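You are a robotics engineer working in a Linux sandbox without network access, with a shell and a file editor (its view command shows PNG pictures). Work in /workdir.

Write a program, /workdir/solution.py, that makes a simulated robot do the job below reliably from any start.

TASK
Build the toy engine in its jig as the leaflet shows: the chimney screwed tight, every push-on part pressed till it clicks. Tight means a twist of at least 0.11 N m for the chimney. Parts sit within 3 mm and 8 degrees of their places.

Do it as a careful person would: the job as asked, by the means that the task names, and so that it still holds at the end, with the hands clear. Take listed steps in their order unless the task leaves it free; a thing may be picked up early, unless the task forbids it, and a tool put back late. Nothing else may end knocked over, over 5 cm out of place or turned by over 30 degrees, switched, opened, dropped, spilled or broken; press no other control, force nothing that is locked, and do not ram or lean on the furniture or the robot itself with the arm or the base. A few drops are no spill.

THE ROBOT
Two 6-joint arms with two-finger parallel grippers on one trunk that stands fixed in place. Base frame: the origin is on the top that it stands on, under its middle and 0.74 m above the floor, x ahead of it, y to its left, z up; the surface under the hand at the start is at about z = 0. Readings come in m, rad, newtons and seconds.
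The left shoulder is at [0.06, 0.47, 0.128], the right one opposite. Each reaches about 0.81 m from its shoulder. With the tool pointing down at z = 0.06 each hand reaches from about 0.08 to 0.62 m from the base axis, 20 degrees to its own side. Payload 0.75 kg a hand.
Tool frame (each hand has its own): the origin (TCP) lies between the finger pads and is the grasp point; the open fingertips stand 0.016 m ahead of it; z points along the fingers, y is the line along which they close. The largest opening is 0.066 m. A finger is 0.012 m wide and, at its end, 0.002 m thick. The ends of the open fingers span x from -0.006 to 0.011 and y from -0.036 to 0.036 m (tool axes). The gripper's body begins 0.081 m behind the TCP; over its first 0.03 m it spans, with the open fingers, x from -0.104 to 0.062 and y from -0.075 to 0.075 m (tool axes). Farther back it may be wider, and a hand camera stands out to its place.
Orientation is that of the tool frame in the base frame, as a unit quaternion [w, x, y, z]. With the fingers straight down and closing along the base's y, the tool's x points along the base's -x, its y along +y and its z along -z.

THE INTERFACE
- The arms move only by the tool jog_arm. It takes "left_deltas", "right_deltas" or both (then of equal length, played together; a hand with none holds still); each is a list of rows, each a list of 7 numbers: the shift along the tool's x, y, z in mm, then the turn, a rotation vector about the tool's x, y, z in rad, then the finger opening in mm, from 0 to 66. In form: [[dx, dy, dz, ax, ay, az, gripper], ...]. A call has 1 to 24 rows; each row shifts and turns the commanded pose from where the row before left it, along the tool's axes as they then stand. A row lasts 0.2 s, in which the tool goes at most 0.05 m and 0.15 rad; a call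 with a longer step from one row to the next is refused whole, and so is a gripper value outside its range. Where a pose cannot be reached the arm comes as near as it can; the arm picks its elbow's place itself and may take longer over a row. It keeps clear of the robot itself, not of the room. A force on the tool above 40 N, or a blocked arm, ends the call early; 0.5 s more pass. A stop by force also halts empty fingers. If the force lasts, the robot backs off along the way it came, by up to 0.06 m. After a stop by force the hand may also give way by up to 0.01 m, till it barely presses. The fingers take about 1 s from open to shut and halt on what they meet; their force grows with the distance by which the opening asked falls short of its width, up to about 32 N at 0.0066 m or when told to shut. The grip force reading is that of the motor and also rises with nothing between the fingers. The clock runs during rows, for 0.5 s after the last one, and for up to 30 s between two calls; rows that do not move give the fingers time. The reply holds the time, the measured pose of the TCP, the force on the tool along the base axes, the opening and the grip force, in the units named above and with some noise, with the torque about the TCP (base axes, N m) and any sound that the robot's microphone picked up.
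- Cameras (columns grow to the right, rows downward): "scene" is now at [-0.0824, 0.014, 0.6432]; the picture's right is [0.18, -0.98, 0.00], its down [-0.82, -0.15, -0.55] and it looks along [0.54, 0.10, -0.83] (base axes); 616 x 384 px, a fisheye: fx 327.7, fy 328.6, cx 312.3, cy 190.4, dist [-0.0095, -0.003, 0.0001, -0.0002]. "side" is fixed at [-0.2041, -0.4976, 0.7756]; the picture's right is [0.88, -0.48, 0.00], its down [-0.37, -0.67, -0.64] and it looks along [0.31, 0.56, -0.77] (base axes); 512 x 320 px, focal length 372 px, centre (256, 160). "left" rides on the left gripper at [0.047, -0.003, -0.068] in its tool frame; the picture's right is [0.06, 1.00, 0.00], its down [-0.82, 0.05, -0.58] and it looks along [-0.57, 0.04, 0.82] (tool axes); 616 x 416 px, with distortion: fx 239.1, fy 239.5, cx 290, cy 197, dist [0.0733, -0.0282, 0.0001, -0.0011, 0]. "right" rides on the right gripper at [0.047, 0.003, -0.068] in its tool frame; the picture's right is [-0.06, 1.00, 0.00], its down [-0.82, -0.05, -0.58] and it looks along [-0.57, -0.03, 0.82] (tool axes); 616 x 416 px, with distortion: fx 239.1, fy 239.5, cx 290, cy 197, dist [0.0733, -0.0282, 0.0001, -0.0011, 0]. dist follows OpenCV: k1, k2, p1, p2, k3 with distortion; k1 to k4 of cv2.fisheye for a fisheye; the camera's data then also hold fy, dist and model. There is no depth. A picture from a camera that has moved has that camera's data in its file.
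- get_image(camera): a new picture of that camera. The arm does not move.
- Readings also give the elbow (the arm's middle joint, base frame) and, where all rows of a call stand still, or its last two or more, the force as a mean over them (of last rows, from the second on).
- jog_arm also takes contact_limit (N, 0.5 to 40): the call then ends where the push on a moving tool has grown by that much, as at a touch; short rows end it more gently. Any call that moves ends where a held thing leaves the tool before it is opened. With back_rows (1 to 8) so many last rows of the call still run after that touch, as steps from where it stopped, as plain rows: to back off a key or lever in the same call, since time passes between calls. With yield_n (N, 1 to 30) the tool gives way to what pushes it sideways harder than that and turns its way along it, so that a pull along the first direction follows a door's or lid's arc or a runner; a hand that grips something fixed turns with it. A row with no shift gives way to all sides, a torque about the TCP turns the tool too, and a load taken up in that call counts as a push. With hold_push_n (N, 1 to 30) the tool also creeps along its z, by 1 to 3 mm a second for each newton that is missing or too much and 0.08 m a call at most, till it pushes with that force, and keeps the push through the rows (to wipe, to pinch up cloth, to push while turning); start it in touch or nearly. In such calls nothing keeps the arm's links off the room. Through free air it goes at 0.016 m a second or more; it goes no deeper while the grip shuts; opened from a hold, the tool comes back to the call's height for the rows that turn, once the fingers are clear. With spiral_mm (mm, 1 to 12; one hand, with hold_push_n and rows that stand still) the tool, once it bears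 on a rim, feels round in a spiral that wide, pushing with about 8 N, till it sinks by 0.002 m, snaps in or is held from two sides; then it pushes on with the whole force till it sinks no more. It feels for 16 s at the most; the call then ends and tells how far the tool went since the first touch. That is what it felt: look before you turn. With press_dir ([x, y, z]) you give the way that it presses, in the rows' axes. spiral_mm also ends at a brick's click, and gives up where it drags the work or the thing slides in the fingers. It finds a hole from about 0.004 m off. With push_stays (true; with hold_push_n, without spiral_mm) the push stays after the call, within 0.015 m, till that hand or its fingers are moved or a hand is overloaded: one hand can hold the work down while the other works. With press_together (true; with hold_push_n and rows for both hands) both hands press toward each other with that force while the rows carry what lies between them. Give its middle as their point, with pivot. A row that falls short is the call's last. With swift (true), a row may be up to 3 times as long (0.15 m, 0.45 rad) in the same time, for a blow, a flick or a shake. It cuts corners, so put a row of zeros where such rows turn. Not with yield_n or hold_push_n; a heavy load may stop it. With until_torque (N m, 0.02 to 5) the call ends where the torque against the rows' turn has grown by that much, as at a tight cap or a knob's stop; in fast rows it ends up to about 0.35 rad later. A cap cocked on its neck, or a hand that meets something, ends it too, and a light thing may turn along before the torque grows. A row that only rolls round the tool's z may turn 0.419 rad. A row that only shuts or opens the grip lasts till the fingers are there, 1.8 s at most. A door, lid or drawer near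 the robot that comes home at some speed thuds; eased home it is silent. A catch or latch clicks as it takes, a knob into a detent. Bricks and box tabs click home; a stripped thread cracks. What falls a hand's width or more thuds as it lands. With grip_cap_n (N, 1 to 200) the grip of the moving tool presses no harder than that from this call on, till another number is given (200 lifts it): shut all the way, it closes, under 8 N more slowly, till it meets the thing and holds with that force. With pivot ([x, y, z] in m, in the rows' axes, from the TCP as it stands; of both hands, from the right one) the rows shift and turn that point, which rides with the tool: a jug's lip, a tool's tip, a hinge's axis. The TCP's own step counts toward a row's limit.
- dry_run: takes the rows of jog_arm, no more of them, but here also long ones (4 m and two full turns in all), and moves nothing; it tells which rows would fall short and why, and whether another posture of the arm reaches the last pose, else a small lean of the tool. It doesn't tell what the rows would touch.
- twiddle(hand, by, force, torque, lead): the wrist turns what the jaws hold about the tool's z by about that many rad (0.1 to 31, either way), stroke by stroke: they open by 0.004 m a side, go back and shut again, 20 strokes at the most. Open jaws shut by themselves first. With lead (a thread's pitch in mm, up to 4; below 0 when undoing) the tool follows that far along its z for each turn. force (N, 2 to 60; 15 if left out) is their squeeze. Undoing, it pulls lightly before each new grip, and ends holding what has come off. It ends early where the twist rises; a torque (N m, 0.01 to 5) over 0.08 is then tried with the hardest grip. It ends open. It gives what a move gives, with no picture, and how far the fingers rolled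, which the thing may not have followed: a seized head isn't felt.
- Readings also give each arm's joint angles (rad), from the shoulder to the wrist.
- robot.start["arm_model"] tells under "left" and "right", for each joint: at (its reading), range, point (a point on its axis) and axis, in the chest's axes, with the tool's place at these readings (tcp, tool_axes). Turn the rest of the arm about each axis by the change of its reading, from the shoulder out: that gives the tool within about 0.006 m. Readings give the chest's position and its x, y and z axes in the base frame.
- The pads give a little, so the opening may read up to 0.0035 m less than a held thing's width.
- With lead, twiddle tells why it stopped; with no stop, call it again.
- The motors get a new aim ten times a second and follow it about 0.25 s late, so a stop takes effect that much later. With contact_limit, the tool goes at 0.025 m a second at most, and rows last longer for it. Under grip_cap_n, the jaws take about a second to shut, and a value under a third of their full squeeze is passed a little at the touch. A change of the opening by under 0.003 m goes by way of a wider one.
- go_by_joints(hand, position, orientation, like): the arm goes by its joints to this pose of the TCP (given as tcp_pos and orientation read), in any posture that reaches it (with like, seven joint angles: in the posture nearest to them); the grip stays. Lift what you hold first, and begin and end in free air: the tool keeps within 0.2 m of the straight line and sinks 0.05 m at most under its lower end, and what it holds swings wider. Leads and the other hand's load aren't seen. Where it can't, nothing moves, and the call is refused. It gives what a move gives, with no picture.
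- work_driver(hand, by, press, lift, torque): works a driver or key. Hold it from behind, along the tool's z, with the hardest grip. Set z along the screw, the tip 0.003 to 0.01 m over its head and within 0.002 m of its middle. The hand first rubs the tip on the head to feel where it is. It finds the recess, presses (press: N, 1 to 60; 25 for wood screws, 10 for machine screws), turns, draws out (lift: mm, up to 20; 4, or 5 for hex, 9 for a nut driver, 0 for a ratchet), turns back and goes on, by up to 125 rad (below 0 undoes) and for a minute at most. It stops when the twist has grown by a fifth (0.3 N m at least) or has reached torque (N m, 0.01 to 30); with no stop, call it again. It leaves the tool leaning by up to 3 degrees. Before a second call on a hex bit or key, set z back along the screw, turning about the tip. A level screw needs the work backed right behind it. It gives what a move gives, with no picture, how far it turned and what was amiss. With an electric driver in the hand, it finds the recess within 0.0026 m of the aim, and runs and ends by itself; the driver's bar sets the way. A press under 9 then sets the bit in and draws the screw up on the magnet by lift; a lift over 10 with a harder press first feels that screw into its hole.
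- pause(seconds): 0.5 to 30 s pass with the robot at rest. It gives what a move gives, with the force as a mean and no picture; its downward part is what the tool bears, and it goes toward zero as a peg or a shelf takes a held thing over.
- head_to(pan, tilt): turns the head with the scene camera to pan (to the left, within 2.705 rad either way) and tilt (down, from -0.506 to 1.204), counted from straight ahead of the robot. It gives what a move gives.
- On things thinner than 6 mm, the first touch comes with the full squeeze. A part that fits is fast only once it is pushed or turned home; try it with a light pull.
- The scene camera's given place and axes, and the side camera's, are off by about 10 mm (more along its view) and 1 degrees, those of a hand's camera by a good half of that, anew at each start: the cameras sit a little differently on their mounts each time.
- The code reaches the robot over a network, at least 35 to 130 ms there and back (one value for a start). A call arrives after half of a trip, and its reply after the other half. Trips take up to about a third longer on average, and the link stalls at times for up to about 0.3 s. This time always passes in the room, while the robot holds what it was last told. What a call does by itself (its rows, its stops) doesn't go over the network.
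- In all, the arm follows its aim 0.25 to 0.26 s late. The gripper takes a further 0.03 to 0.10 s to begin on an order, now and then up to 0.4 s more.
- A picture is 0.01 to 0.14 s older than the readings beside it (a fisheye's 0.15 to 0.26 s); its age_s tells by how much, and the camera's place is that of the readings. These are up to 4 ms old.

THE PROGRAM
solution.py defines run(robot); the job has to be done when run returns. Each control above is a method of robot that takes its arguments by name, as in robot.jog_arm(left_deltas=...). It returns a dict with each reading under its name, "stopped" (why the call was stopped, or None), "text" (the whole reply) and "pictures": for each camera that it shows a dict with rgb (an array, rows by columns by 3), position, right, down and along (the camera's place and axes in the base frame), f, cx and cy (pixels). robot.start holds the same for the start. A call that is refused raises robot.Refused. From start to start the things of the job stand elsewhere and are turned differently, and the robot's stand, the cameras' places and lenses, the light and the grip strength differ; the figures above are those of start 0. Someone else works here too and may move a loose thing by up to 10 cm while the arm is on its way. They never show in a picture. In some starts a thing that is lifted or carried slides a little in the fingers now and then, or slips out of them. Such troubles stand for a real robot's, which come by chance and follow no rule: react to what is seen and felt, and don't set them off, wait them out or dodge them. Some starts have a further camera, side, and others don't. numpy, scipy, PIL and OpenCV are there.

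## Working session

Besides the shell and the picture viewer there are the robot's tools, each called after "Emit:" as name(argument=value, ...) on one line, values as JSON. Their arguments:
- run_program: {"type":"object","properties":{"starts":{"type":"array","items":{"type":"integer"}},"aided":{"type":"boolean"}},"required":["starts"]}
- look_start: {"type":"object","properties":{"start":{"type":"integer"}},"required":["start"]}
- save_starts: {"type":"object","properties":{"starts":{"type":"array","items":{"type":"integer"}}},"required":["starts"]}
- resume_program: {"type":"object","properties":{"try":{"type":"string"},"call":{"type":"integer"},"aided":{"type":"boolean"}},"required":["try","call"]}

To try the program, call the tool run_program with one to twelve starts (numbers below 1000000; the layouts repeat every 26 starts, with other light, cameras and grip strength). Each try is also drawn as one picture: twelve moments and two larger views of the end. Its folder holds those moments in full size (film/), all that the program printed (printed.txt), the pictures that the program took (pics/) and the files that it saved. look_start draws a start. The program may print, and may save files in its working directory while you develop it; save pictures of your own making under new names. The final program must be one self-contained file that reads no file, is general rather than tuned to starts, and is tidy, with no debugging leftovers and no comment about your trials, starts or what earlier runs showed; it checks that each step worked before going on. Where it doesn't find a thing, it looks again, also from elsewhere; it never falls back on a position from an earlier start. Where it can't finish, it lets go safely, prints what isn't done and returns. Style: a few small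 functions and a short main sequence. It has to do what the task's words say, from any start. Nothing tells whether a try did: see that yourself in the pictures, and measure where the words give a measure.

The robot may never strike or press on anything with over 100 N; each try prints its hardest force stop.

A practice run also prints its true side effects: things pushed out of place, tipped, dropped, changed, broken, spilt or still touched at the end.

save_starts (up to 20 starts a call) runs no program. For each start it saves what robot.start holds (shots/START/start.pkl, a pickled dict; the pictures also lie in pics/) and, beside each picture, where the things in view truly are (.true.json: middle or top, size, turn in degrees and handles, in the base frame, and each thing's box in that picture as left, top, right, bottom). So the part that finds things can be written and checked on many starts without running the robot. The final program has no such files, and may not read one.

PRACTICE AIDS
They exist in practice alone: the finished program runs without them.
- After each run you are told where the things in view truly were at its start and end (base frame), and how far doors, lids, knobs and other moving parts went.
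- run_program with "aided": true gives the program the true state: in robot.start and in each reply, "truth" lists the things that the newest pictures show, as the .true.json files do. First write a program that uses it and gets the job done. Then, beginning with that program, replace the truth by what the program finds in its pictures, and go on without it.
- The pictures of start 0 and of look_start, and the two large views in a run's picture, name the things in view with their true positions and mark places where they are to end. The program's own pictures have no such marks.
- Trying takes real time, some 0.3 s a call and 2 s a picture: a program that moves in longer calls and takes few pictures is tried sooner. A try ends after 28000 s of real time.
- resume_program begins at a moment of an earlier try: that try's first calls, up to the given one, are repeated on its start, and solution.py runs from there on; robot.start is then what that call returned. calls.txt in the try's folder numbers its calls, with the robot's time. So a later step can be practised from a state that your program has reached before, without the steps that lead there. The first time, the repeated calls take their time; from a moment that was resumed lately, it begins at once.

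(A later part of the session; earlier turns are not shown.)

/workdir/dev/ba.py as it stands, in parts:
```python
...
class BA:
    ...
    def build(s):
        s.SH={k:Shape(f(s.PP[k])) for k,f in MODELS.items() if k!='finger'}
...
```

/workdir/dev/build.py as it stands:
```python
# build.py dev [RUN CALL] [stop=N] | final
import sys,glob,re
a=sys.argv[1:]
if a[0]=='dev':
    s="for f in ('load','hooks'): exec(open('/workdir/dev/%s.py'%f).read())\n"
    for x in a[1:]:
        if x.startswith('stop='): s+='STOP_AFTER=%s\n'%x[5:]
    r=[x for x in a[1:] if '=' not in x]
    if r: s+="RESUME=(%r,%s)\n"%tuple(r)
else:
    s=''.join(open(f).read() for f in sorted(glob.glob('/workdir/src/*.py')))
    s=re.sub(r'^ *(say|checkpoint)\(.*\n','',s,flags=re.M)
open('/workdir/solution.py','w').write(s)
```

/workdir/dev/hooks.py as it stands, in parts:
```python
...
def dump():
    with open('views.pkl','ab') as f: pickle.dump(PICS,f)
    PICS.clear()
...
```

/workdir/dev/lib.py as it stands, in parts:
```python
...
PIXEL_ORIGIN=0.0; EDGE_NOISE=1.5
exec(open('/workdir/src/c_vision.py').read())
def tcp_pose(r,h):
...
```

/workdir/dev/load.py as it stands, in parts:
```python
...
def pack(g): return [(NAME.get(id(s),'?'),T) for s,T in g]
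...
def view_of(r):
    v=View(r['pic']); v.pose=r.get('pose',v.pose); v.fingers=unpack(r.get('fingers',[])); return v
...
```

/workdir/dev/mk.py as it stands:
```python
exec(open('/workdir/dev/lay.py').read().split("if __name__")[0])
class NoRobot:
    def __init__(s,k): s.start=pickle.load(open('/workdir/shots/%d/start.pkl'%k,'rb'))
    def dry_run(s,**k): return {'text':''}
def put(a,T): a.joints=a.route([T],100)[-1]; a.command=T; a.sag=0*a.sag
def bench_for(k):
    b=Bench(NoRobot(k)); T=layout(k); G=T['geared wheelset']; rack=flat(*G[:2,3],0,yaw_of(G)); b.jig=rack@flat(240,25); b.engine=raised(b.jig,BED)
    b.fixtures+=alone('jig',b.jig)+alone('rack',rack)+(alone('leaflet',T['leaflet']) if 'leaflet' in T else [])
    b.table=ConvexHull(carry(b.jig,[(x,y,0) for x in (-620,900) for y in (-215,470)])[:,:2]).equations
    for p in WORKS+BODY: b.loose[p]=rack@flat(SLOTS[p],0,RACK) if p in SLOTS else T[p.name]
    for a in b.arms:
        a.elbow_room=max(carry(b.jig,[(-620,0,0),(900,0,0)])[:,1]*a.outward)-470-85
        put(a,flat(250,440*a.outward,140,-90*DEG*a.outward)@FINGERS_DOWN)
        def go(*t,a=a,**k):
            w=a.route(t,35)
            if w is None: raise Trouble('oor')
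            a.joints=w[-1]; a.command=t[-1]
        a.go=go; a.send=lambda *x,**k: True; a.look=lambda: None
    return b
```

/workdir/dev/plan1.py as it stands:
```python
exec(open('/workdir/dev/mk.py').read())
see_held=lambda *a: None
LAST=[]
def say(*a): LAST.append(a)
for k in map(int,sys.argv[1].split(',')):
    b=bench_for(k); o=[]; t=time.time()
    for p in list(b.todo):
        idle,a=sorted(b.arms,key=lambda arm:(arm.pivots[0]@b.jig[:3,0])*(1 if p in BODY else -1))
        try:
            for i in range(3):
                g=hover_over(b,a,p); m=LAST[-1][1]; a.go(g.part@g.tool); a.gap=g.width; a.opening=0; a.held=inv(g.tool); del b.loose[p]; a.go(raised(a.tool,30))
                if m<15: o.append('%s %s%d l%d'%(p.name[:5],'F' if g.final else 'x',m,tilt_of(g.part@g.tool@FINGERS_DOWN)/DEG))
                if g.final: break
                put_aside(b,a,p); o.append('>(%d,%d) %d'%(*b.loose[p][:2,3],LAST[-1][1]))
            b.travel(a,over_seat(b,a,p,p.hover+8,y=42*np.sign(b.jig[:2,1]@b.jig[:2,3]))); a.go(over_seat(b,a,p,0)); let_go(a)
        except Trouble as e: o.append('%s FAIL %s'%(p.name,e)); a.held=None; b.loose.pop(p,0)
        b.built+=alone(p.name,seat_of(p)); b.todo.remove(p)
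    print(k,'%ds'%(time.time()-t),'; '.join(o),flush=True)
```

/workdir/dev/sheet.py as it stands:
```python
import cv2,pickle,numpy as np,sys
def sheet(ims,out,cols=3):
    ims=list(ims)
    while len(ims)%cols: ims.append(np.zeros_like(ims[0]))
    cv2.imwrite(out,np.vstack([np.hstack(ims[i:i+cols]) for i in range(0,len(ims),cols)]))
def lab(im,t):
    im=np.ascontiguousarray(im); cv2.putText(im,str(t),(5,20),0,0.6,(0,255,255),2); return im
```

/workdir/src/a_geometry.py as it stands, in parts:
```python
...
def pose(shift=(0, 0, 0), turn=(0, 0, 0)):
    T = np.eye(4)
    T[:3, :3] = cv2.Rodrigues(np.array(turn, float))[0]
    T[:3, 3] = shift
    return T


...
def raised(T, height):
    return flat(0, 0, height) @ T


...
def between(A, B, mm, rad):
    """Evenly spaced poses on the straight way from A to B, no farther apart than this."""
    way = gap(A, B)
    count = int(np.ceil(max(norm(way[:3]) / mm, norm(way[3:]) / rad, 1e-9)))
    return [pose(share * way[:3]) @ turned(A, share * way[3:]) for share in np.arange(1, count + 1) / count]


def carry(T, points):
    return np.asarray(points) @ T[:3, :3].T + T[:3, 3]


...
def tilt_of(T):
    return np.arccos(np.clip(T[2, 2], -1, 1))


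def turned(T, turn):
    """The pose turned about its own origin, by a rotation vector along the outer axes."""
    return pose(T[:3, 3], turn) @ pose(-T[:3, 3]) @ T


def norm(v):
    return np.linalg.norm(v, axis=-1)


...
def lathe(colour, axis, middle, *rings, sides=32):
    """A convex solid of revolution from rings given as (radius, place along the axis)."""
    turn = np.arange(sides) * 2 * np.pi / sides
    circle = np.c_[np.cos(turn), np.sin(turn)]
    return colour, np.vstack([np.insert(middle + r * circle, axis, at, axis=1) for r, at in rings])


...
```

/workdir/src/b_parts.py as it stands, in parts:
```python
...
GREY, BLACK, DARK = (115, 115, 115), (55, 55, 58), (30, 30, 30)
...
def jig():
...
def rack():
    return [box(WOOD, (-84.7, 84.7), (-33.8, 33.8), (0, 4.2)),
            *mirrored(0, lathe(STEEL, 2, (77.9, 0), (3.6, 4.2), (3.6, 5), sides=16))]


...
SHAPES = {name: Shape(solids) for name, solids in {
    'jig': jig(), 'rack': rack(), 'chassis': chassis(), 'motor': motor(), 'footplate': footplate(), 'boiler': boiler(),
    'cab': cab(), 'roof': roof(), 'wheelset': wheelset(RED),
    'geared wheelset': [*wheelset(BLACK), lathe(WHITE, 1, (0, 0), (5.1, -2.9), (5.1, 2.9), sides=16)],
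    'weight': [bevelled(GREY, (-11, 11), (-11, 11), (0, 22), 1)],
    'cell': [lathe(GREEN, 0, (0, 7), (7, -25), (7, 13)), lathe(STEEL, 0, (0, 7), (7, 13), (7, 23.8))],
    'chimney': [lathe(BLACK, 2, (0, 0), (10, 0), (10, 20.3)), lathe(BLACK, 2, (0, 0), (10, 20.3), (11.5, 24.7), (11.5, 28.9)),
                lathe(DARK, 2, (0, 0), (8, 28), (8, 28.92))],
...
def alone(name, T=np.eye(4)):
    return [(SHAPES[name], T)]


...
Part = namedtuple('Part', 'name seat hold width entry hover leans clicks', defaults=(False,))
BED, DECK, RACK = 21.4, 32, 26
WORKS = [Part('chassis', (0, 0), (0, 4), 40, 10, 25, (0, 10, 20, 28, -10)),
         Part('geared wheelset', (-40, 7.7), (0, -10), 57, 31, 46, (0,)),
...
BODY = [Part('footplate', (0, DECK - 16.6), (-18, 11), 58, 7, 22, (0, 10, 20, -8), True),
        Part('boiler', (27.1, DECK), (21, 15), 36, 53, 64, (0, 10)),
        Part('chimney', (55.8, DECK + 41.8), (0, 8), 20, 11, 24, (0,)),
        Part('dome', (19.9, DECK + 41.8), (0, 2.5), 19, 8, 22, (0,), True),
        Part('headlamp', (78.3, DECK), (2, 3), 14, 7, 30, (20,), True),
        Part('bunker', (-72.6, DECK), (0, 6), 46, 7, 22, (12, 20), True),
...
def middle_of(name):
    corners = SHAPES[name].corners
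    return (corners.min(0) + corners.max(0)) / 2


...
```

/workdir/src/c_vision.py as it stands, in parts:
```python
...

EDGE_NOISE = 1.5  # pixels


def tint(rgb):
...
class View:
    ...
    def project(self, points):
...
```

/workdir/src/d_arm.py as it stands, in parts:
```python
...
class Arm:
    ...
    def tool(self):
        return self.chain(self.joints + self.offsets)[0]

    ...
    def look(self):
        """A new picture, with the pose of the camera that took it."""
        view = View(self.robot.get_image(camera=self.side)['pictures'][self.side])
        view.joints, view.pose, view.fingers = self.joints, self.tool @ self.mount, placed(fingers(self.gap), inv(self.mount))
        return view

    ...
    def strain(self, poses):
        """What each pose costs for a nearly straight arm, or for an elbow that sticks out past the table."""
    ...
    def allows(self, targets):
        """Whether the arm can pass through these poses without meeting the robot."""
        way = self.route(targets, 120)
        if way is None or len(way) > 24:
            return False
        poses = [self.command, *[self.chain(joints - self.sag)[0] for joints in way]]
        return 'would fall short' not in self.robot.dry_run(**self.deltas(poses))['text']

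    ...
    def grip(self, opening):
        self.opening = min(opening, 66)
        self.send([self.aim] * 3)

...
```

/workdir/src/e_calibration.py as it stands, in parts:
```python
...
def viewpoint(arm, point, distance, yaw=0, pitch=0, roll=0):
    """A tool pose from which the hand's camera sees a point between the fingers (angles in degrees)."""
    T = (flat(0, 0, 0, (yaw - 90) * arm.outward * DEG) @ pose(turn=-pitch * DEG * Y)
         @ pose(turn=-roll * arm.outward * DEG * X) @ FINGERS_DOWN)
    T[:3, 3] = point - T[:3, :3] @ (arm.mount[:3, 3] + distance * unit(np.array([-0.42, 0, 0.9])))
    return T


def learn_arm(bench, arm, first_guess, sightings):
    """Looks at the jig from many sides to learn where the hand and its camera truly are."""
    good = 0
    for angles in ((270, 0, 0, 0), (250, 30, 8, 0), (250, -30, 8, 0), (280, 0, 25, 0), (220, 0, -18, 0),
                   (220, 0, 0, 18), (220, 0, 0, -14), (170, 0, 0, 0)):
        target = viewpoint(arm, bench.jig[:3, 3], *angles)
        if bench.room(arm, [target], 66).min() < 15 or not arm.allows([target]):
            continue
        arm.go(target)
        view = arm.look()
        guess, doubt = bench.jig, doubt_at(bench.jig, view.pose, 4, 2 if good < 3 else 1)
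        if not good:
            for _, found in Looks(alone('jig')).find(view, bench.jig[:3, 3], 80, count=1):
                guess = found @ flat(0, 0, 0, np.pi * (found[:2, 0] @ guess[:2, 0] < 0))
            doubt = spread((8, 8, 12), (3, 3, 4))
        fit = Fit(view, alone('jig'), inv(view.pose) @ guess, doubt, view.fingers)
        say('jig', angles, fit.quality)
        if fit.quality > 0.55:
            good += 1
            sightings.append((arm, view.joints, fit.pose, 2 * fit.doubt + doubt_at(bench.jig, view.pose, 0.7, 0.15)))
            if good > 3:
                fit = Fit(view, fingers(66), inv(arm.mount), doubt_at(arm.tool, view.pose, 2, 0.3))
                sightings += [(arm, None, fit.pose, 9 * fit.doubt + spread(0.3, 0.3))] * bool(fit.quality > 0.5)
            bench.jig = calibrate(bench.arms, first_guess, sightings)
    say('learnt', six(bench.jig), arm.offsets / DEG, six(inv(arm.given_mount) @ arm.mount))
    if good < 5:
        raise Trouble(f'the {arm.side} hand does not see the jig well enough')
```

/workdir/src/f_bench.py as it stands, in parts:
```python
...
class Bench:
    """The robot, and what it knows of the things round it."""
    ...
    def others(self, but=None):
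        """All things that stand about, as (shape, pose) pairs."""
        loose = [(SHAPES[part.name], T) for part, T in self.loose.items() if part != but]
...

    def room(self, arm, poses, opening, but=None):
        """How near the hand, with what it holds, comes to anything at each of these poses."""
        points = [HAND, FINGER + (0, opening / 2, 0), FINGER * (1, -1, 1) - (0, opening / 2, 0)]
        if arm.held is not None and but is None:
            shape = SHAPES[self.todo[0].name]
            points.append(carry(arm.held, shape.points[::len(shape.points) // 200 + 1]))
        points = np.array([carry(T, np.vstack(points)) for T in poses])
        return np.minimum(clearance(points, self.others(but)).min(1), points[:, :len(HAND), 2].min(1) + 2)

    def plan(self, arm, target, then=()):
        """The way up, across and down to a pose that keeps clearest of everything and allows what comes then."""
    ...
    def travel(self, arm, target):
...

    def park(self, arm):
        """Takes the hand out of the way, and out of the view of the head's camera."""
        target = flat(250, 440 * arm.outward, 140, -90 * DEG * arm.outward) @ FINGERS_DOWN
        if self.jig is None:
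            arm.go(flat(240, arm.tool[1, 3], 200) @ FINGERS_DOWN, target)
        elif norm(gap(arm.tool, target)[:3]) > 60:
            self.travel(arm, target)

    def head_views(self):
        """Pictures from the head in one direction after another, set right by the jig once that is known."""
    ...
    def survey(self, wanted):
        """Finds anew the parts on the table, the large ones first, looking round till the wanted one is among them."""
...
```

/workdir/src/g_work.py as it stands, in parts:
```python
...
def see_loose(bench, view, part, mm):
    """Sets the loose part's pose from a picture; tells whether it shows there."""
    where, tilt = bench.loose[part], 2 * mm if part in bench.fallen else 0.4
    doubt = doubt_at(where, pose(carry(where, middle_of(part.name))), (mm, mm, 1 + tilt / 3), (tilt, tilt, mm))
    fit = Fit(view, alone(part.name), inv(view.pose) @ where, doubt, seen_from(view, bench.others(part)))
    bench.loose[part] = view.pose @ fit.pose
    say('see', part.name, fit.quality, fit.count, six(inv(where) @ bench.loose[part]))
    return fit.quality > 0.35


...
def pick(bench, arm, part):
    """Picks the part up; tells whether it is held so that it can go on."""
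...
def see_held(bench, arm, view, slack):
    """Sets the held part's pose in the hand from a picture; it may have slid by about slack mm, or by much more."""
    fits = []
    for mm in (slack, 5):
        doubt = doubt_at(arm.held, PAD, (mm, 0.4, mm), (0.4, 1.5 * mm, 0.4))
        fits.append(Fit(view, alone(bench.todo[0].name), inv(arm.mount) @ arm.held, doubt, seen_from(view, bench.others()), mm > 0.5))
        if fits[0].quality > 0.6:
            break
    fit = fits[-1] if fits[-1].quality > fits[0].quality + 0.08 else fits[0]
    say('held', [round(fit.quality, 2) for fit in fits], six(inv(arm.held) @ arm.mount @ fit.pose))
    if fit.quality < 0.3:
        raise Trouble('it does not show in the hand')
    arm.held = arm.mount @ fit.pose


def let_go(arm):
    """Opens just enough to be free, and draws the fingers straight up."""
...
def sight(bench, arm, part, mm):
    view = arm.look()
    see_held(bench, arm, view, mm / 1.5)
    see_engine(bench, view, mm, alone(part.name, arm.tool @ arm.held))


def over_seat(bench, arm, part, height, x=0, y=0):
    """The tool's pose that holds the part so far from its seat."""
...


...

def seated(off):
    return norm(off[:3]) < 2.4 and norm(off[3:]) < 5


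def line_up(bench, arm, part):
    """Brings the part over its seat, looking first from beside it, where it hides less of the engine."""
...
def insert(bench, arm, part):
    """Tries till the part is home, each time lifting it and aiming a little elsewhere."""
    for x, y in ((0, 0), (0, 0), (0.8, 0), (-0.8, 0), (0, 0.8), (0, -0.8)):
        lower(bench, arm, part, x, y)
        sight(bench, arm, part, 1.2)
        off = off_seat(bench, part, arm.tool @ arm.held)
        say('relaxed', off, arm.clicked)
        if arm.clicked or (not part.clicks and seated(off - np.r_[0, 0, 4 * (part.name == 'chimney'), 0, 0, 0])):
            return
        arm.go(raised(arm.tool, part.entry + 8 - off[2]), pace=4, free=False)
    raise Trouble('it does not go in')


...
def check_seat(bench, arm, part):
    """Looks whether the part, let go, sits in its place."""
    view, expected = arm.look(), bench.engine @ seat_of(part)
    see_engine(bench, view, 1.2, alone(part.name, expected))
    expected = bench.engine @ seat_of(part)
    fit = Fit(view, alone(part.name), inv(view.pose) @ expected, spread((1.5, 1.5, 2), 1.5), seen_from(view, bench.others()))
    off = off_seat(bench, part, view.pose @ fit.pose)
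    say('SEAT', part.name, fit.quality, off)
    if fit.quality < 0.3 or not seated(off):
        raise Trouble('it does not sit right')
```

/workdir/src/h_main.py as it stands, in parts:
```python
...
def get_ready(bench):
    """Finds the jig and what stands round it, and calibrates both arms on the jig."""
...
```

```bash
cd /workdir && cp -r src dev/src_old3 && python - <<'EOF'
p='src/b_parts.py'; s=open(p).read()
s=s.replace("Part('chassis', (0, 0), (0, 4), 40,","Part('chassis', (0, 0), (-6, 4), 40,")
old=s[s.index("    'chimney': [lathe"):s.index("    'dome':")]
new="""    'chimney': [lathe(BLACK, 2, (0, 0), (9.3, 0), (9.3, 2), (7.6, 4)), lathe(BLACK, 2, (0, 0), (7.6, 4), (7.6, 15)),
                lathe(BLACK, 2, (0, 0), (7.6, 15), (11.5, 22), (11.5, 28.9)), lathe(DARK, 2, (0, 0), (8, 28), (8, 28.92))],
"""
s=s.replace(old,new)
open(p,'w').write(s)

p='src/c_vision.py'; s=open(p).read()
s=s.replace("EDGE_NOISE = 1.5  # pixels\n","EDGE_NOISE = 1.5  # pixels\nSHOWS = 0.25  # the share of its edges that a picture has to show of a thing\n")
open(p,'w').write(s)

p='src/g_work.py'; s=open(p).read()
s=s.replace("    return fit.quality > 0.35\n","    return fit.quality > SHOWS\n")
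s=s.replace("    if fit.quality < 0.3:\n","    if fit.quality < SHOWS:\n")
s=s.replace("if fit.quality < 0.3 or not seated(off)","if fit.quality < SHOWS or norm(off[:3]) > 2.4 or norm(off[3:]) > 5")
s=s.replace('''def seated(off):
    return norm(off[:3]) < 2.4 and norm(off[3:]) < 5


''','')
s=s.replace("        if arm.clicked or (not part.clicks and seated(off - np.r_[0, 0, 4 * (part.name == 'chimney'), 0, 0, 0])):",
"        if arm.clicked or (not part.clicks and norm(off[:2]) < 2.6 and off[2] < (7 if part.name == 'chimney' else 3.2)):")
open(p,'w').write(s)

p='src/e_calibration.py'; s=open(p).read()
old=s[s.index("    for angles in ((270"):s.index("        view = arm.look()")]
new='''    for *angles, roll in ((270, 0, 0, 0), (250, 30, 8, 0), (250, -30, 8, 0), (280, 0, 25, 0), (220, 0, -18, 0),
                          (220, 0, 0, 18), (220, 0, 0, -14), (170, 0, 0, 0)):
        if not bench.visit(arm, [viewpoint(arm, bench.jig[:3, 3], *angles, roll + more) for more in (0, 8, 16, 26)]):
            continue
'''
s=s.replace(old,new)
open(p,'w').write(s)

p='src/f_bench.py'; s=open(p).read()
s=s.replace('''    def park(self, arm):''','''    def visit(self, arm, targets):
        """Goes to the first of these poses that is free and can be reached; tells whether there was one."""
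        for target in targets:
            way = self.room(arm, [target], 66)[0] > 15 and self.plan(arm, target)
            if way:
                arm.go(*way)
                return True
        return False

    def park(self, arm):''')
s=s.replace('''        if arm.held is not None and but is None:
            shape = SHAPES[self.todo[0].name]
            points.append(carry(arm.held, shape.points[::len(shape.points) // 200 + 1]))
''','''        if arm.held is not None and but is None:
            load = SHAPES[self.todo[0].name].points
            for swing in (-0.2, 0.2):
                points.append(carry(turned(PAD, swing * Y) @ inv(PAD) @ arm.held, load[::len(load) // 120 + 1]))
''')
open(p,'w').write(s)
EOF
cat > dev/drop.py <<'EOF'
# practice harness: let parts fall on purpose and record pictures of them (aided)
SEED=int(os.getcwd().split('start')[-1]); RNG=np.random.default_rng(SEED); RECS=[]
def let_fall(bench,arm,part):
    mode=RNG.integers(3)
    T=over_seat(bench,arm,part,part.hover+8); way=bench.plan(arm,T)
    poses=[P for a,b in zip([arm.tool,*way],way) for P in between(a,b,10,.1)]
    P=poses[int(len(poses)*RNG.uniform(0,1)**1.7)]
    if mode:
        for _ in range(30):
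            Q=raised(turned(P,np.r_[RNG.normal(0,.6,2),RNG.normal(0,.3)]),RNG.uniform(0,20))
            if tilt_of(Q@FINGERS_DOWN)<1.1 and bench.room(arm,[Q],66)[0]>12 and arm.strain([Q])[0]<20 and arm.allows([P,Q]): P=Q; break
    bench.travel(arm,P); say('FALL',part.name,six(arm.tool@arm.held))
    where=arm.tool@arm.held; arm.held=None; arm.grip(min(arm.gap+20,66)); arm.go(raised(arm.tool,25)); arm.grip(66)
    return where
def collect(bench,part):
    idle, arm = sorted(bench.arms, key=lambda arm: (arm.pivots[0] @ bench.jig[:3, 0]) * (1 if part in BODY else -1))
    bench.park(idle); bench.engine=raised(bench.jig,BED)
    try:
        pick(bench,arm,part); where=let_fall(bench,arm,part)
        rec=dict(name=part.name,index=ALL.index(part),where=where,views=[],others=pack(bench.others()),jig=bench.jig)
        def keep(v): v.rec.update(pose=v.pose,fingers=pack(v.fingers)); rec['views'].append({k:x for k,x in v.rec.items() if k!='fits'})
        p=where[:3,3]*(1,1,0)
        if bench.visit(arm,[viewpoint(arm,p,250,0,b,c) for b,c in((0,0),(0,15),(15,0),(-15,15),(20,25))]): keep(arm.look())
        keep(next(bench.head_views()))
        names={k for k,v in TRUE.items() if v==part.name}
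        tr=[t for t in PICT[0] if t['name'] in names]
        known=[T[:3,3] for s,T in bench.others() if s is SHAPES[part.name]]
        t=max(tr,key=lambda t:min([norm(np.array(t['centre'])*1000-k) for k in known]+[999])); rec['truth']=t; say('TRUTH',t)
        p=np.array(t['centre'])*1000
        if bench.visit(arm,[viewpoint(arm,p,165,0,b,c) for b,c in((0,0),(0,15),(15,0),(-15,15),(20,25))]): keep(arm.look())
        RECS.append(rec); pickle.dump(RECS,open('drops.pkl','wb'))
        bench.fixtures+=alone(part.name,pose(p-middle_of(part.name),t['yaw']*DEG*Z))
    except (Trouble,ValueError) as e:
        say('TROUBLE',part.name,e)
        with suppress(Trouble): let_go(arm)
def _run(robot):
    bench=Bench(robot); get_ready(bench); bench.engine=raised(bench.jig,BED); bench.survey(ALL[0])
    order=[ALL[i] for i in RNG.permutation(7)]+[ALL[7+i] for i in RNG.permutation(8)]
    for part in order:
        bench.todo.remove(part); bench.todo.insert(0,part); collect(bench,part); bench.todo.remove(part); bench.loose.pop(part,0); dump()
EOF
python - <<'EOF'
p='/workdir/dev/build.py'; s=open(p).read()
s=s.replace("    r=[x","    for x in a[1:]:\n        if x.startswith('use='): s+=\"exec(open('/workdir/dev/%s.py').read())\\n\"%x[4:]\n    r=[x")
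open(p,'w').write(s)
EOF
python dev/build.py dev use=drop; cat solution.py; python -c "
import json;print(json.load(open('/workdir/shots/2/pics/000_scene.true.json'))['things'][1])"; grep -n "truth" dev/*.py | head -5
```

```text
for f in ('load','hooks'): exec(open('/workdir/dev/%s.py'%f).read())
exec(open('/workdir/dev/drop.py').read())
{'name': 'geared wheelset', 'centre': [0.14, 0.26, 0.026], 'size': [0.037, 0.057, 0.037], 'yaw': -90.0, 'tilt': 15, 'foot_top_z': [0.003, 0.049], 'box': [229, 137, 255, 170]}
dev/base0.py:41:        LOG.append(dict(tag=tag,hand=s.h,pic=r['pictures'][s.h],truth=r.get('truth'),read={k:v for k,v in s.last.items() if k not in('pictures','truth')}))
dev/det1.py:5:    v=View(e['pic']); v.pose=v.given; T=truth_poses(e['truth']); T['jig']=flat(165,20,0,-90*DEG); T['rack']=flat(140,260,0,-90*DEG)
dev/det2.py:6:    v=View(e['pic']); v.pose=v.given; T=truth_poses(e['truth']); T['jig']=flat(165,20,0,-90*DEG)
dev/drop.py:28:        t=max(tr,key=lambda t:min([norm(np.array(t['centre'])*1000-k) for k in known]+[999])); rec['truth']=t; say('TRUTH',t)
dev/hooks.py:10:            extra=[l for l in r.get('text','').split('\n') if l.strip() and not re.match(r"(clock|(left|right)_(tcp_pos|orientation|wrist_force|mean force|torque|finger_gap|gripper_force|joint angles|elbow)|chest|head pan|(left|right) joints allow|truth|truly)",l)] if n!='get_image' else []
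```

```bash
cd /workdir && sed -i "s/tr=\[t for t in PICT\[0\] if/tr=[t for t in (PICT[0]['things'] if isinstance(PICT[0],dict) else PICT[0]) if/" dev/drop.py && python dev/plan1.py 3
```

```text
3 35s 
```

Emit:
run_program(starts=[53,55,59,62,76,64], aided=true)

```text
start 53: the program ran to its end; ended at 784 s after 512 calls; force stops 0; side effects: loco wheels is still touched; picture: runs/035_start53/film.png
truly, at the start (base frame, m): engine chassis middle [0.047, 0.25, 0.012], turned -106.0 degrees; geared wheelset middle [0.14, 0.26, 0.026], turned -90.0 degrees; plain wheelset middle [0.14, 0.312, 0.026], turned -90.0 degrees; plain wheelset middle [0.14, 0.208, 0.026], turned -90.0 degrees; engine motor middle [0.258, 0.106, 0.008], turned -107.0 degrees; ballast weight middle [0.226, 0.245, 0.011], turned -91.0 degrees; green boiler middle [0.138, -0.153, 0.025], turned -100.0 degrees; green cell middle [0.214, 0.332, 0.007], turned -80.0 degrees; red footplate middle [0.05, -0.241, 0.035], turned -97.0 degrees; chimney middle [0.315, -0.065, 0.015], turned -67.0 degrees; yellow dome middle [0.268, -0.112, 0.009], turned -70.0 degrees; headlamp middle [0.137, -0.249, 0.009], turned -125.0 degrees; blue cab middle [0.209, -0.303, 0.022], turned -109.0 degrees; cab roof middle [0.366, -0.165, 0.007], turned -81.0 degrees; coal bunker middle [0.337, -0.237, 0.012], turned -123.0 degrees; engine leaflet middle [0.461, 0.136, 0.133], turned -95.0 degrees
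truly, at the end (base frame, m): engine chassis middle [0.046, 0.25, 0.012], turned -107.0 degrees; geared wheelset middle [0.162, 0.289, 0.021], turned 72.0 degrees; plain wheelset middle [0.136, 0.372, 0.018], turned -87.0 degrees; plain wheelset middle [0.039, 0.154, 0.018], turned 109.0 degrees; engine motor middle [0.094, 0.051, 0.008], turned -96.0 degrees; ballast weight middle [0.088, 0.007, 0.011], turned 69.0 degrees; green boiler middle [0.202, 0.011, 0.027], turned -90.0 degrees; green cell middle [0.26, 0.123, 0.008], turned -95.0 degrees; red footplate middle [0.08, -0.194, 0.035], turned -81.0 degrees; chimney middle [0.221, -0.06, 0.015], turned 142.0 degrees; yellow dome middle [0.258, -0.061, 0.009], turned -166.0 degrees; headlamp middle [0.148, -0.246, 0.007], turned -71.0 degrees; blue cab middle [0.21, -0.302, 0.022], turned -108.0 degrees; cab roof middle [0.238, 0.002, 0.007], turned -118.0 degrees; coal bunker middle [0.053, 0.124, 0.012], turned 114.0 degrees; small parts carton middle [0.545, 0.48, 0.065], turned -84.0 degrees

start 55: the program ran to its end; ended at 739 s after 486 calls; force stops 0; side effects: none; picture: runs/035_start55/film.png
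truly, at the start (base frame, m): engine chassis middle [0.018, 0.154, 0.012], turned -105.0 degrees; geared wheelset middle [0.14, 0.26, 0.026], turned -90.0 degrees; plain wheelset middle [0.14, 0.312, 0.026], turned -90.0 degrees; plain wheelset middle [0.14, 0.208, 0.026], turned -90.0 degrees; engine motor middle [0.347, 0.053, 0.008], turned -77.0 degrees; ballast weight middle [0.318, 0.227, 0.011], turned -75.0 degrees; green boiler middle [0.172, -0.162, 0.025], turned -101.0 degrees; green cell middle [0.302, 0.293, 0.007], turned -65.0 degrees; red footplate middle [0.042, -0.268, 0.035], turned -100.0 degrees; chimney middle [0.106, -0.136, 0.015], turned -122.0 degrees; yellow dome middle [0.329, -0.077, 0.009], turned -85.0 degrees; headlamp middle [0.235, -0.167, 0.009], turned -114.0 degrees; blue cab middle [0.197, -0.333, 0.022], turned -106.0 degrees; cab roof middle [0.298, -0.154, 0.007], turned -93.0 degrees; coal bunker middle [0.277, -0.262, 0.012], turned -79.0 degrees; engine leaflet middle [0.506, 0.029, 0.133], turned -86.0 degrees
truly, at the end (base frame, m): engine chassis middle [0.045, 0.147, 0.014], turned -125.0 degrees; geared wheelset middle [0.057, 0.047, 0.018], turned -107.0 degrees; plain wheelset middle [0.067, 0.083, 0.018], turned 77.0 degrees; plain wheelset middle [0.13, 0.137, 0.018], turned -69.0 degrees; engine motor middle [0.347, 0.052, 0.008], turned -75.0 degrees; ballast weight middle [0.284, 0.209, 0.011], turned -28.0 degrees; green boiler middle [0.129, -0.18, 0.017], turned 70.0 degrees; green cell middle [0.378, 0.295, 0.008], turned -87.0 degrees; red footplate middle [0.056, -0.189, 0.018], turned -105.0 degrees; chimney middle [0.062, -0.176, 0.01], turned -66.0 degrees; yellow dome middle [0.401, -0.023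, 0.009], turned -87.0 degrees; headlamp middle [0.145, -0.107, 0.006], turned 103.0 degrees; blue cab middle [0.189, -0.178, 0.022], turned -77.0 degrees; cab roof middle [0.221, -0.015, 0.011], turned -85.0 degrees; coal bunker middle [0.261, -0.081, 0.012], turned 87.0 degrees; small parts carton middle [0.545, 0.48, 0.065], turned -84.0 degrees

start 59: the program ran to its end; ended at 728 s after 491 calls; force stops 0; side effects: none; picture: runs/035_start59/film.png
truly, at the start (base frame, m): engine chassis middle [0.055, 0.147, 0.012], turned -88.0 degrees; geared wheelset middle [0.14, 0.26, 0.026], turned -90.0 degrees; plain wheelset middle [0.14, 0.312, 0.026], turned -90.0 degrees; plain wheelset middle [0.14, 0.208, 0.026], turned -90.0 degrees; engine motor middle [0.314, 0.15, 0.008], turned -74.0 degrees; ballast weight middle [0.289, 0.254, 0.011], turned -102.0 degrees; green boiler middle [0.136, -0.166, 0.025], turned -86.0 degrees; green cell middle [0.162, 0.377, 0.007], turned -76.0 degrees; red footplate middle [0.045, -0.206, 0.035], turned -101.0 degrees; chimney middle [0.342, -0.066, 0.015], turned -87.0 degrees; yellow dome middle [0.249, -0.067, 0.009], turned -59.0 degrees; headlamp middle [0.271, -0.199, 0.009], turned -95.0 degrees; blue cab middle [0.136, -0.333, 0.022], turned -100.0 degrees; cab roof middle [0.288, -0.13, 0.007], turned -92.0 degrees; coal bunker middle [0.366, -0.184, 0.012], turned -111.0 degrees; engine leaflet middle [0.51, 0.079, 0.133], turned -94.0 degrees
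truly, at the end (base frame, m): engine chassis middle [0.167, 0.033, 0.043], turned -92.0 degrees; geared wheelset middle [0.025, 0.107, 0.018], turned 102.0 degrees; plain wheelset middle [0.105, 0.135, 0.028], turned -131.0 degrees; plain wheelset middle [0.259, -0.018, 0.018], turned -112.0 degrees; engine motor middle [0.206, 0.048, 0.016], turned -60.0 degrees; ballast weight middle [0.302, 0.168, 0.011], turned -98.0 degrees; green boiler middle [0.222, -0.111, 0.018], turned -169.0 degrees; green cell middle [0.132, 0.335, 0.012], turned -75.0 degrees; red footplate middle [0.183, -0.014, 0.075], turned -114.0 degrees; chimney middle [0.239, -0.144, 0.01], turned -34.0 degrees; yellow dome middle [0.219, -0.066, 0.009], turned -105.0 degrees; headlamp middle [0.247, -0.159, 0.007], turned -34.0 degrees; blue cab middle [0.071, 0.027, 0.019], turned 82.0 degrees; cab roof middle [0.285, -0.154, 0.007], turned -90.0 degrees; coal bunker middle [0.341, -0.143, 0.012], turned 90.0 degrees; small parts carton middle [0.545, 0.48, 0.065], turned -84.0 degrees

start 62: the program ran to its end; ended at 783 s after 495 calls; force stops 1, the hardest at 40 N; side effects: none; picture: runs/035_start62/film.png
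truly, at the start (base frame, m): engine chassis middle [0.047, 0.294, 0.012], turned -82.0 degrees; geared wheelset middle [0.14, 0.26, 0.026], turned -90.0 degrees; plain wheelset middle [0.14, 0.312, 0.026], turned -90.0 degrees; plain wheelset middle [0.14, 0.208, 0.026], turned -90.0 degrees; engine motor middle [0.273, 0.142, 0.008], turned -88.0 degrees; ballast weight middle [0.2, 0.229, 0.011], turned -86.0 degrees; green boiler middle [0.078, -0.092, 0.025], turned -84.0 degrees; green cell middle [0.174, 0.382, 0.007], turned -69.0 degrees; red footplate middle [0.048, -0.258, 0.035], turned -98.0 degrees; chimney middle [0.259, -0.061, 0.015], turned -75.0 degrees; yellow dome middle [0.239, -0.143, 0.009], turned -98.0 degrees; headlamp middle [0.227, -0.226, 0.009], turned -118.0 degrees; blue cab middle [0.195, -0.326, 0.022], turned -115.0 degrees; cab roof middle [0.339, -0.187, 0.007], turned -94.0 degrees; coal bunker middle [0.158, -0.139, 0.012], turned -109.0 degrees; engine leaflet middle [0.453, 0.097, 0.133], turned -74.0 degrees
truly, at the end (base frame, m): engine chassis middle [0.064, 0.079, 0.02], turned -88.0 degrees; geared wheelset middle [0.019, 0.332, 0.018], turned -35.0 degrees; plain wheelset middle [0.291, 0.321, 0.018], turned 59.0 degrees; plain wheelset middle [0.065, -0.048, 0.018], turned -84.0 degrees; engine motor middle [0.249, 0.086, 0.008], turned -76.0 degrees; ballast weight middle [0.195, 0.184, 0.011], turned -71.0 degrees; green boiler middle [0.119, 0.05, 0.025], turned -90.0 degrees; green cell middle [0.245, 0.229, 0.008], turned 143.0 degrees; red footplate middle [0.021, -0.228, 0.035], turned -86.0 degrees; chimney middle [0.279, -0.057, 0.01], turned -73.0 degrees; yellow dome middle [0.246, -0.072, 0.009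], turned -40.0 degrees; headlamp middle [0.202, -0.148, 0.007], turned -149.0 degrees; blue cab middle [0.123, -0.163, 0.022], turned 60.0 degrees; cab roof middle [0.28, -0.104, 0.007], turned -92.0 degrees; coal bunker middle [0.16, -0.134, 0.012], turned -123.0 degrees; small parts carton middle [0.545, 0.48, 0.065], turned -84.0 degrees

start 76: the program crashed; ended at 250 s after 138 calls; force stops 0; side effects: loco cell is still touched; picture: runs/035_start76/film.png
truly, at the start (base frame, m): engine chassis middle [0.011, 0.179, 0.012], turned -94.0 degrees; geared wheelset middle [0.09, 0.21, 0.026], turned -90.0 degrees; plain wheelset middle [0.09, 0.262, 0.026], turned -90.0 degrees; plain wheelset middle [0.09, 0.158, 0.026], turned -90.0 degrees; engine motor middle [0.252, 0.009, 0.008], turned -93.0 degrees; ballast weight middle [0.273, 0.163, 0.011], turned -88.0 degrees; green boiler middle [0.017, -0.124, 0.025], turned -79.0 degrees; green cell middle [0.113, 0.334, 0.007], turned -72.0 degrees; red footplate middle [-0.003, -0.288, 0.035], turned -104.0 degrees; chimney middle [0.269, -0.156, 0.015], turned -93.0 degrees; yellow dome middle [0.131, -0.228, 0.009], turned -87.0 degrees; headlamp middle [0.151, -0.284, 0.009], turned -90.0 degrees; blue cab middle [0.206, -0.377, 0.022], turned -105.0 degrees; cab roof middle [0.265, -0.262, 0.007], turned -65.0 degrees; coal bunker middle [0.279, -0.336, 0.012], turned -127.0 degrees; engine leaflet middle [0.421, 0.036, 0.133], turned -89.0 degrees
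truly, at the end (base frame, m): engine chassis middle [0.011, 0.179, 0.012], turned -94.0 degrees; geared wheelset middle [0.09, 0.21, 0.026], turned -90.0 degrees; plain wheelset middle [0.311, 0.245, 0.018], turned -21.0 degrees; plain wheelset middle [0.09, 0.158, 0.026], turned -91.0 degrees; engine motor middle [0.222, -0.011, 0.008], turned -83.0 degrees; ballast weight middle [0.273, 0.163, 0.011], turned -88.0 degrees; green boiler middle [0.017, -0.124, 0.025], turned -79.0 degrees; green cell middle [0.113, 0.334, 0.038], turned -72.0 degrees; red footplate middle [-0.003, -0.288, 0.035], turned -104.0 degrees; chimney middle [0.269, -0.156, 0.015], turned -93.0 degrees; yellow dome middle [0.131, -0.228, 0.009], turned -87.0 degrees; headlamp middle [0.151, -0.284, 0.009], turned -90.0 degrees; blue cab middle [0.206, -0.377, 0.022], turned -105.0 degrees; cab roof middle [0.265, -0.262, 0.007], turned -65.0 degrees; coal bunker middle [0.279, -0.336, 0.012], turned -127.0 degrees; small parts carton middle [0.505, -0.56, 0.065], turned -93.0 degrees
Traceback (most recent call last):
  File "<string>", line 42, in run
  File "<string>", line 40, in _run
  File "<string>", line 19, in collect
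  File "<string>", line 6, in let_fall
TypeError: Value after * must be an iterable, not NoneType

start 64: the program ran to its end; ended at 744 s after 503 calls; force stops 0; side effects: none; picture: runs/035_start64/film.png
truly, at the start (base frame, m): engine chassis middle [0.038, 0.197, 0.012], turned -102.0 degrees; geared wheelset middle [0.14, 0.26, 0.026], turned -90.0 degrees; plain wheelset middle [0.14, 0.312, 0.026], turned -90.0 degrees; plain wheelset middle [0.14, 0.208, 0.026], turned -90.0 degrees; engine motor middle [0.199, 0.197, 0.008], turned -90.0 degrees; ballast weight middle [0.203, 0.308, 0.011], turned -99.0 degrees; green boiler middle [0.127, -0.183, 0.025], turned -99.0 degrees; green cell middle [0.261, 0.347, 0.007], turned -76.0 degrees; red footplate middle [0.033, -0.164, 0.035], turned -76.0 degrees; chimney middle [0.232, -0.141, 0.015], turned -62.0 degrees; yellow dome middle [0.202, -0.187, 0.009], turned -106.0 degrees; headlamp middle [0.178, -0.228, 0.009], turned -107.0 degrees; blue cab middle [0.233, -0.329, 0.022], turned -120.0 degrees; cab roof middle [0.311, -0.169, 0.007], turned -92.0 degrees; coal bunker middle [0.281, -0.231, 0.012], turned -81.0 degrees; engine leaflet middle [0.408, 0.096, 0.133], turned -96.0 degrees
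truly, at the end (base frame, m): engine chassis middle [0.058, 0.129, 0.012], turned -74.0 degrees; geared wheelset middle [0.139, 0.26, 0.026], turned -91.0 degrees; plain wheelset middle [0.122, 0.235, 0.021], turned 79.0 degrees; plain wheelset middle [0.129, 0.144, 0.018], turned -60.0 degrees; engine motor middle [0.207, 0.201, 0.008], turned -92.0 degrees; ballast weight middle [0.299, 0.23, 0.011], turned -104.0 degrees; green boiler middle [0.1, -0.146, 0.025], turned -88.0 degrees; green cell middle [0.26, 0.141, 0.008], turned -124.0 degrees; red footplate middle [0.135, -0.105, 0.041], turned -48.0 degrees; chimney middle [0.254, -0.019, 0.01], turned 31.0 degrees; yellow dome middle [0.056, -0.027, 0.009], turned -76.0 degrees; headlamp middle [0.145, -0.231, 0.009], turned -113.0 degrees; blue cab middle [0.249, 0.09, 0.022], turned 51.0 degrees; cab roof middle [0.161, 0.017, 0.029], turned -107.0 degrees; coal bunker middle [0.24, -0.123, 0.012], turned -84.0 degrees; small parts carton middle [0.545, 0.48, 0.065], turned -84.0 degrees
```

```bash
cd /workdir; for d in runs/035*; do echo == $d; grep "TROUBLE\|>>\|END" $d/log.txt | cut -c1-170 | head -8; done; grep -h "jig (" runs/035_start76/log.txt | tr '\n' ' '; cat > dev/dr.py <<'EOF'
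exec(open('/workdir/dev/load.py').read())
def drops(*runs):
    R=[]
    for f in sorted(sum([glob.glob('/workdir/runs/%s*/drops.pkl'%r) for r in runs],[])):
        for r in pickle.load(open(f,'rb')): r['run']=f.split('/')[-2]; R.append(r)
    return sorted(R,key=lambda r:(r['index'] if 'wheel' not in r['name'] else 1+(r['index']>1)))
def dview(v):
    v=dict(v); v['pic']={**v['pic'],'rgb':cv2.imdecode(v['pic']['rgb'],1)}; return view_of(v)
def crop(view,p,mm,px=200):
    c=carry(inv(view.pose),p); u=view.project(c); s=px/2/(mm*view.focal[0]/c[2])
    M=np.array([[s,0,px/2-s*u[0]],[0,s,px/2-s*u[1]]])
    im=(255*(view.rgb.clip(0,255)/255)**.8).astype(np.uint8)[:,:,::-1]
    return cv2.warpAffine(im,M,(px,px),flags=cv2.INTER_CUBIC),M
if __name__=='__main__' and sys.argv[0].endswith('dr.py'):
    ims=[]
    for i,r in enumerate(drops('035')):
        t=r['truth']; v=dview(r['views'][-1])
        ims.append(lab(crop(v,np.array(t['centre'])*1000,max(t['size'])*550+14,170)[0],'%d t%d'%(i,t.get('tilt',0))))
    sheet(ims,'/workdir/pics/t.png',11)
EOF
python dev/dr.py
```

```text
== runs/035_start53
[221]  >> dry_run ["left hand would fall short: row 4 (row 4: the arm would meet the robot's body; short by 0.004 m and 0.0 rad; no clear posture reaches the last pose fr
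[222]  >> dry_run ["left hand would fall short: row 4 (row 4: the arm would meet the robot's body; short by 0.005 m and 0.0 rad; no clear posture reaches the last pose fr
[223]  >> dry_run ["left hand would fall short: row 4 (row 4: the arm would meet the robot's body; short by 0.005 m and 0.0 rad; no clear posture reaches the last pose fr
[224]  >> dry_run ["left hand would fall short: row 3, 4 (row 3: the arm would meet the robot's body; short by 0.013 m and 0.017 rad; no clear posture reaches the last po
[225]  >> dry_run ["left hand would fall short: row 3, 4 (row 3: the arm would meet the robot's body; short by 0.011 m and 0.017 rad; no clear posture reaches the last po
[226]  >> dry_run ["left hand would fall short: row 3, 4 (row 3: the arm would meet the robot's body; short by 0.013 m and 0.017 rad; no clear posture reaches the last po
[305]  >> jog_arm ['heard: thud']
[419]  >> jog_arm ['heard: thud']
== runs/035_start55
[477]  >> jog_arm ['heard: thud']
[486] END real 1113 cpu 222 sim 738 mem 265
== runs/035_start59
[150]  >> jog_arm ["left hand out of reach, approached as far as the arm can: row 6 (row 6: the arm would meet the robot's body; short by 0.007 m and 0.0 rad "]
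[150] TROUBLE cell out of reach
[201]  >> jog_arm ['stopped in row 10 (left hand : the held thing left the tool; the commanded pose is now the measured one']
[201] TROUBLE weight stopped in row 10 (left hand : the held thing left the tool; the commanded pose is now the measured one
[491] END real 1055 cpu 214 sim 728 mem 263
== runs/035_start62
[459]  >> jog_arm ['stopped in row 3 (right hand : the force on the tool passed its limit at 40 N (the readings are from after the stop ; the commanded pose is now the me
[459] TROUBLE bunker stopped in row 3 (right hand : the force on the tool passed its limit at 40 N (the readings are from after the stop ; the commanded pose is now the m
[495] END real 1186 cpu 217 sim 782 mem 262
== runs/035_start64
[378]  >> jog_arm ['heard: thud']
[503] END real 1116 cpu 223 sim 743 mem 264
== runs/035_start76
[138] END real 471 cpu 107 sim 250 mem 264
```

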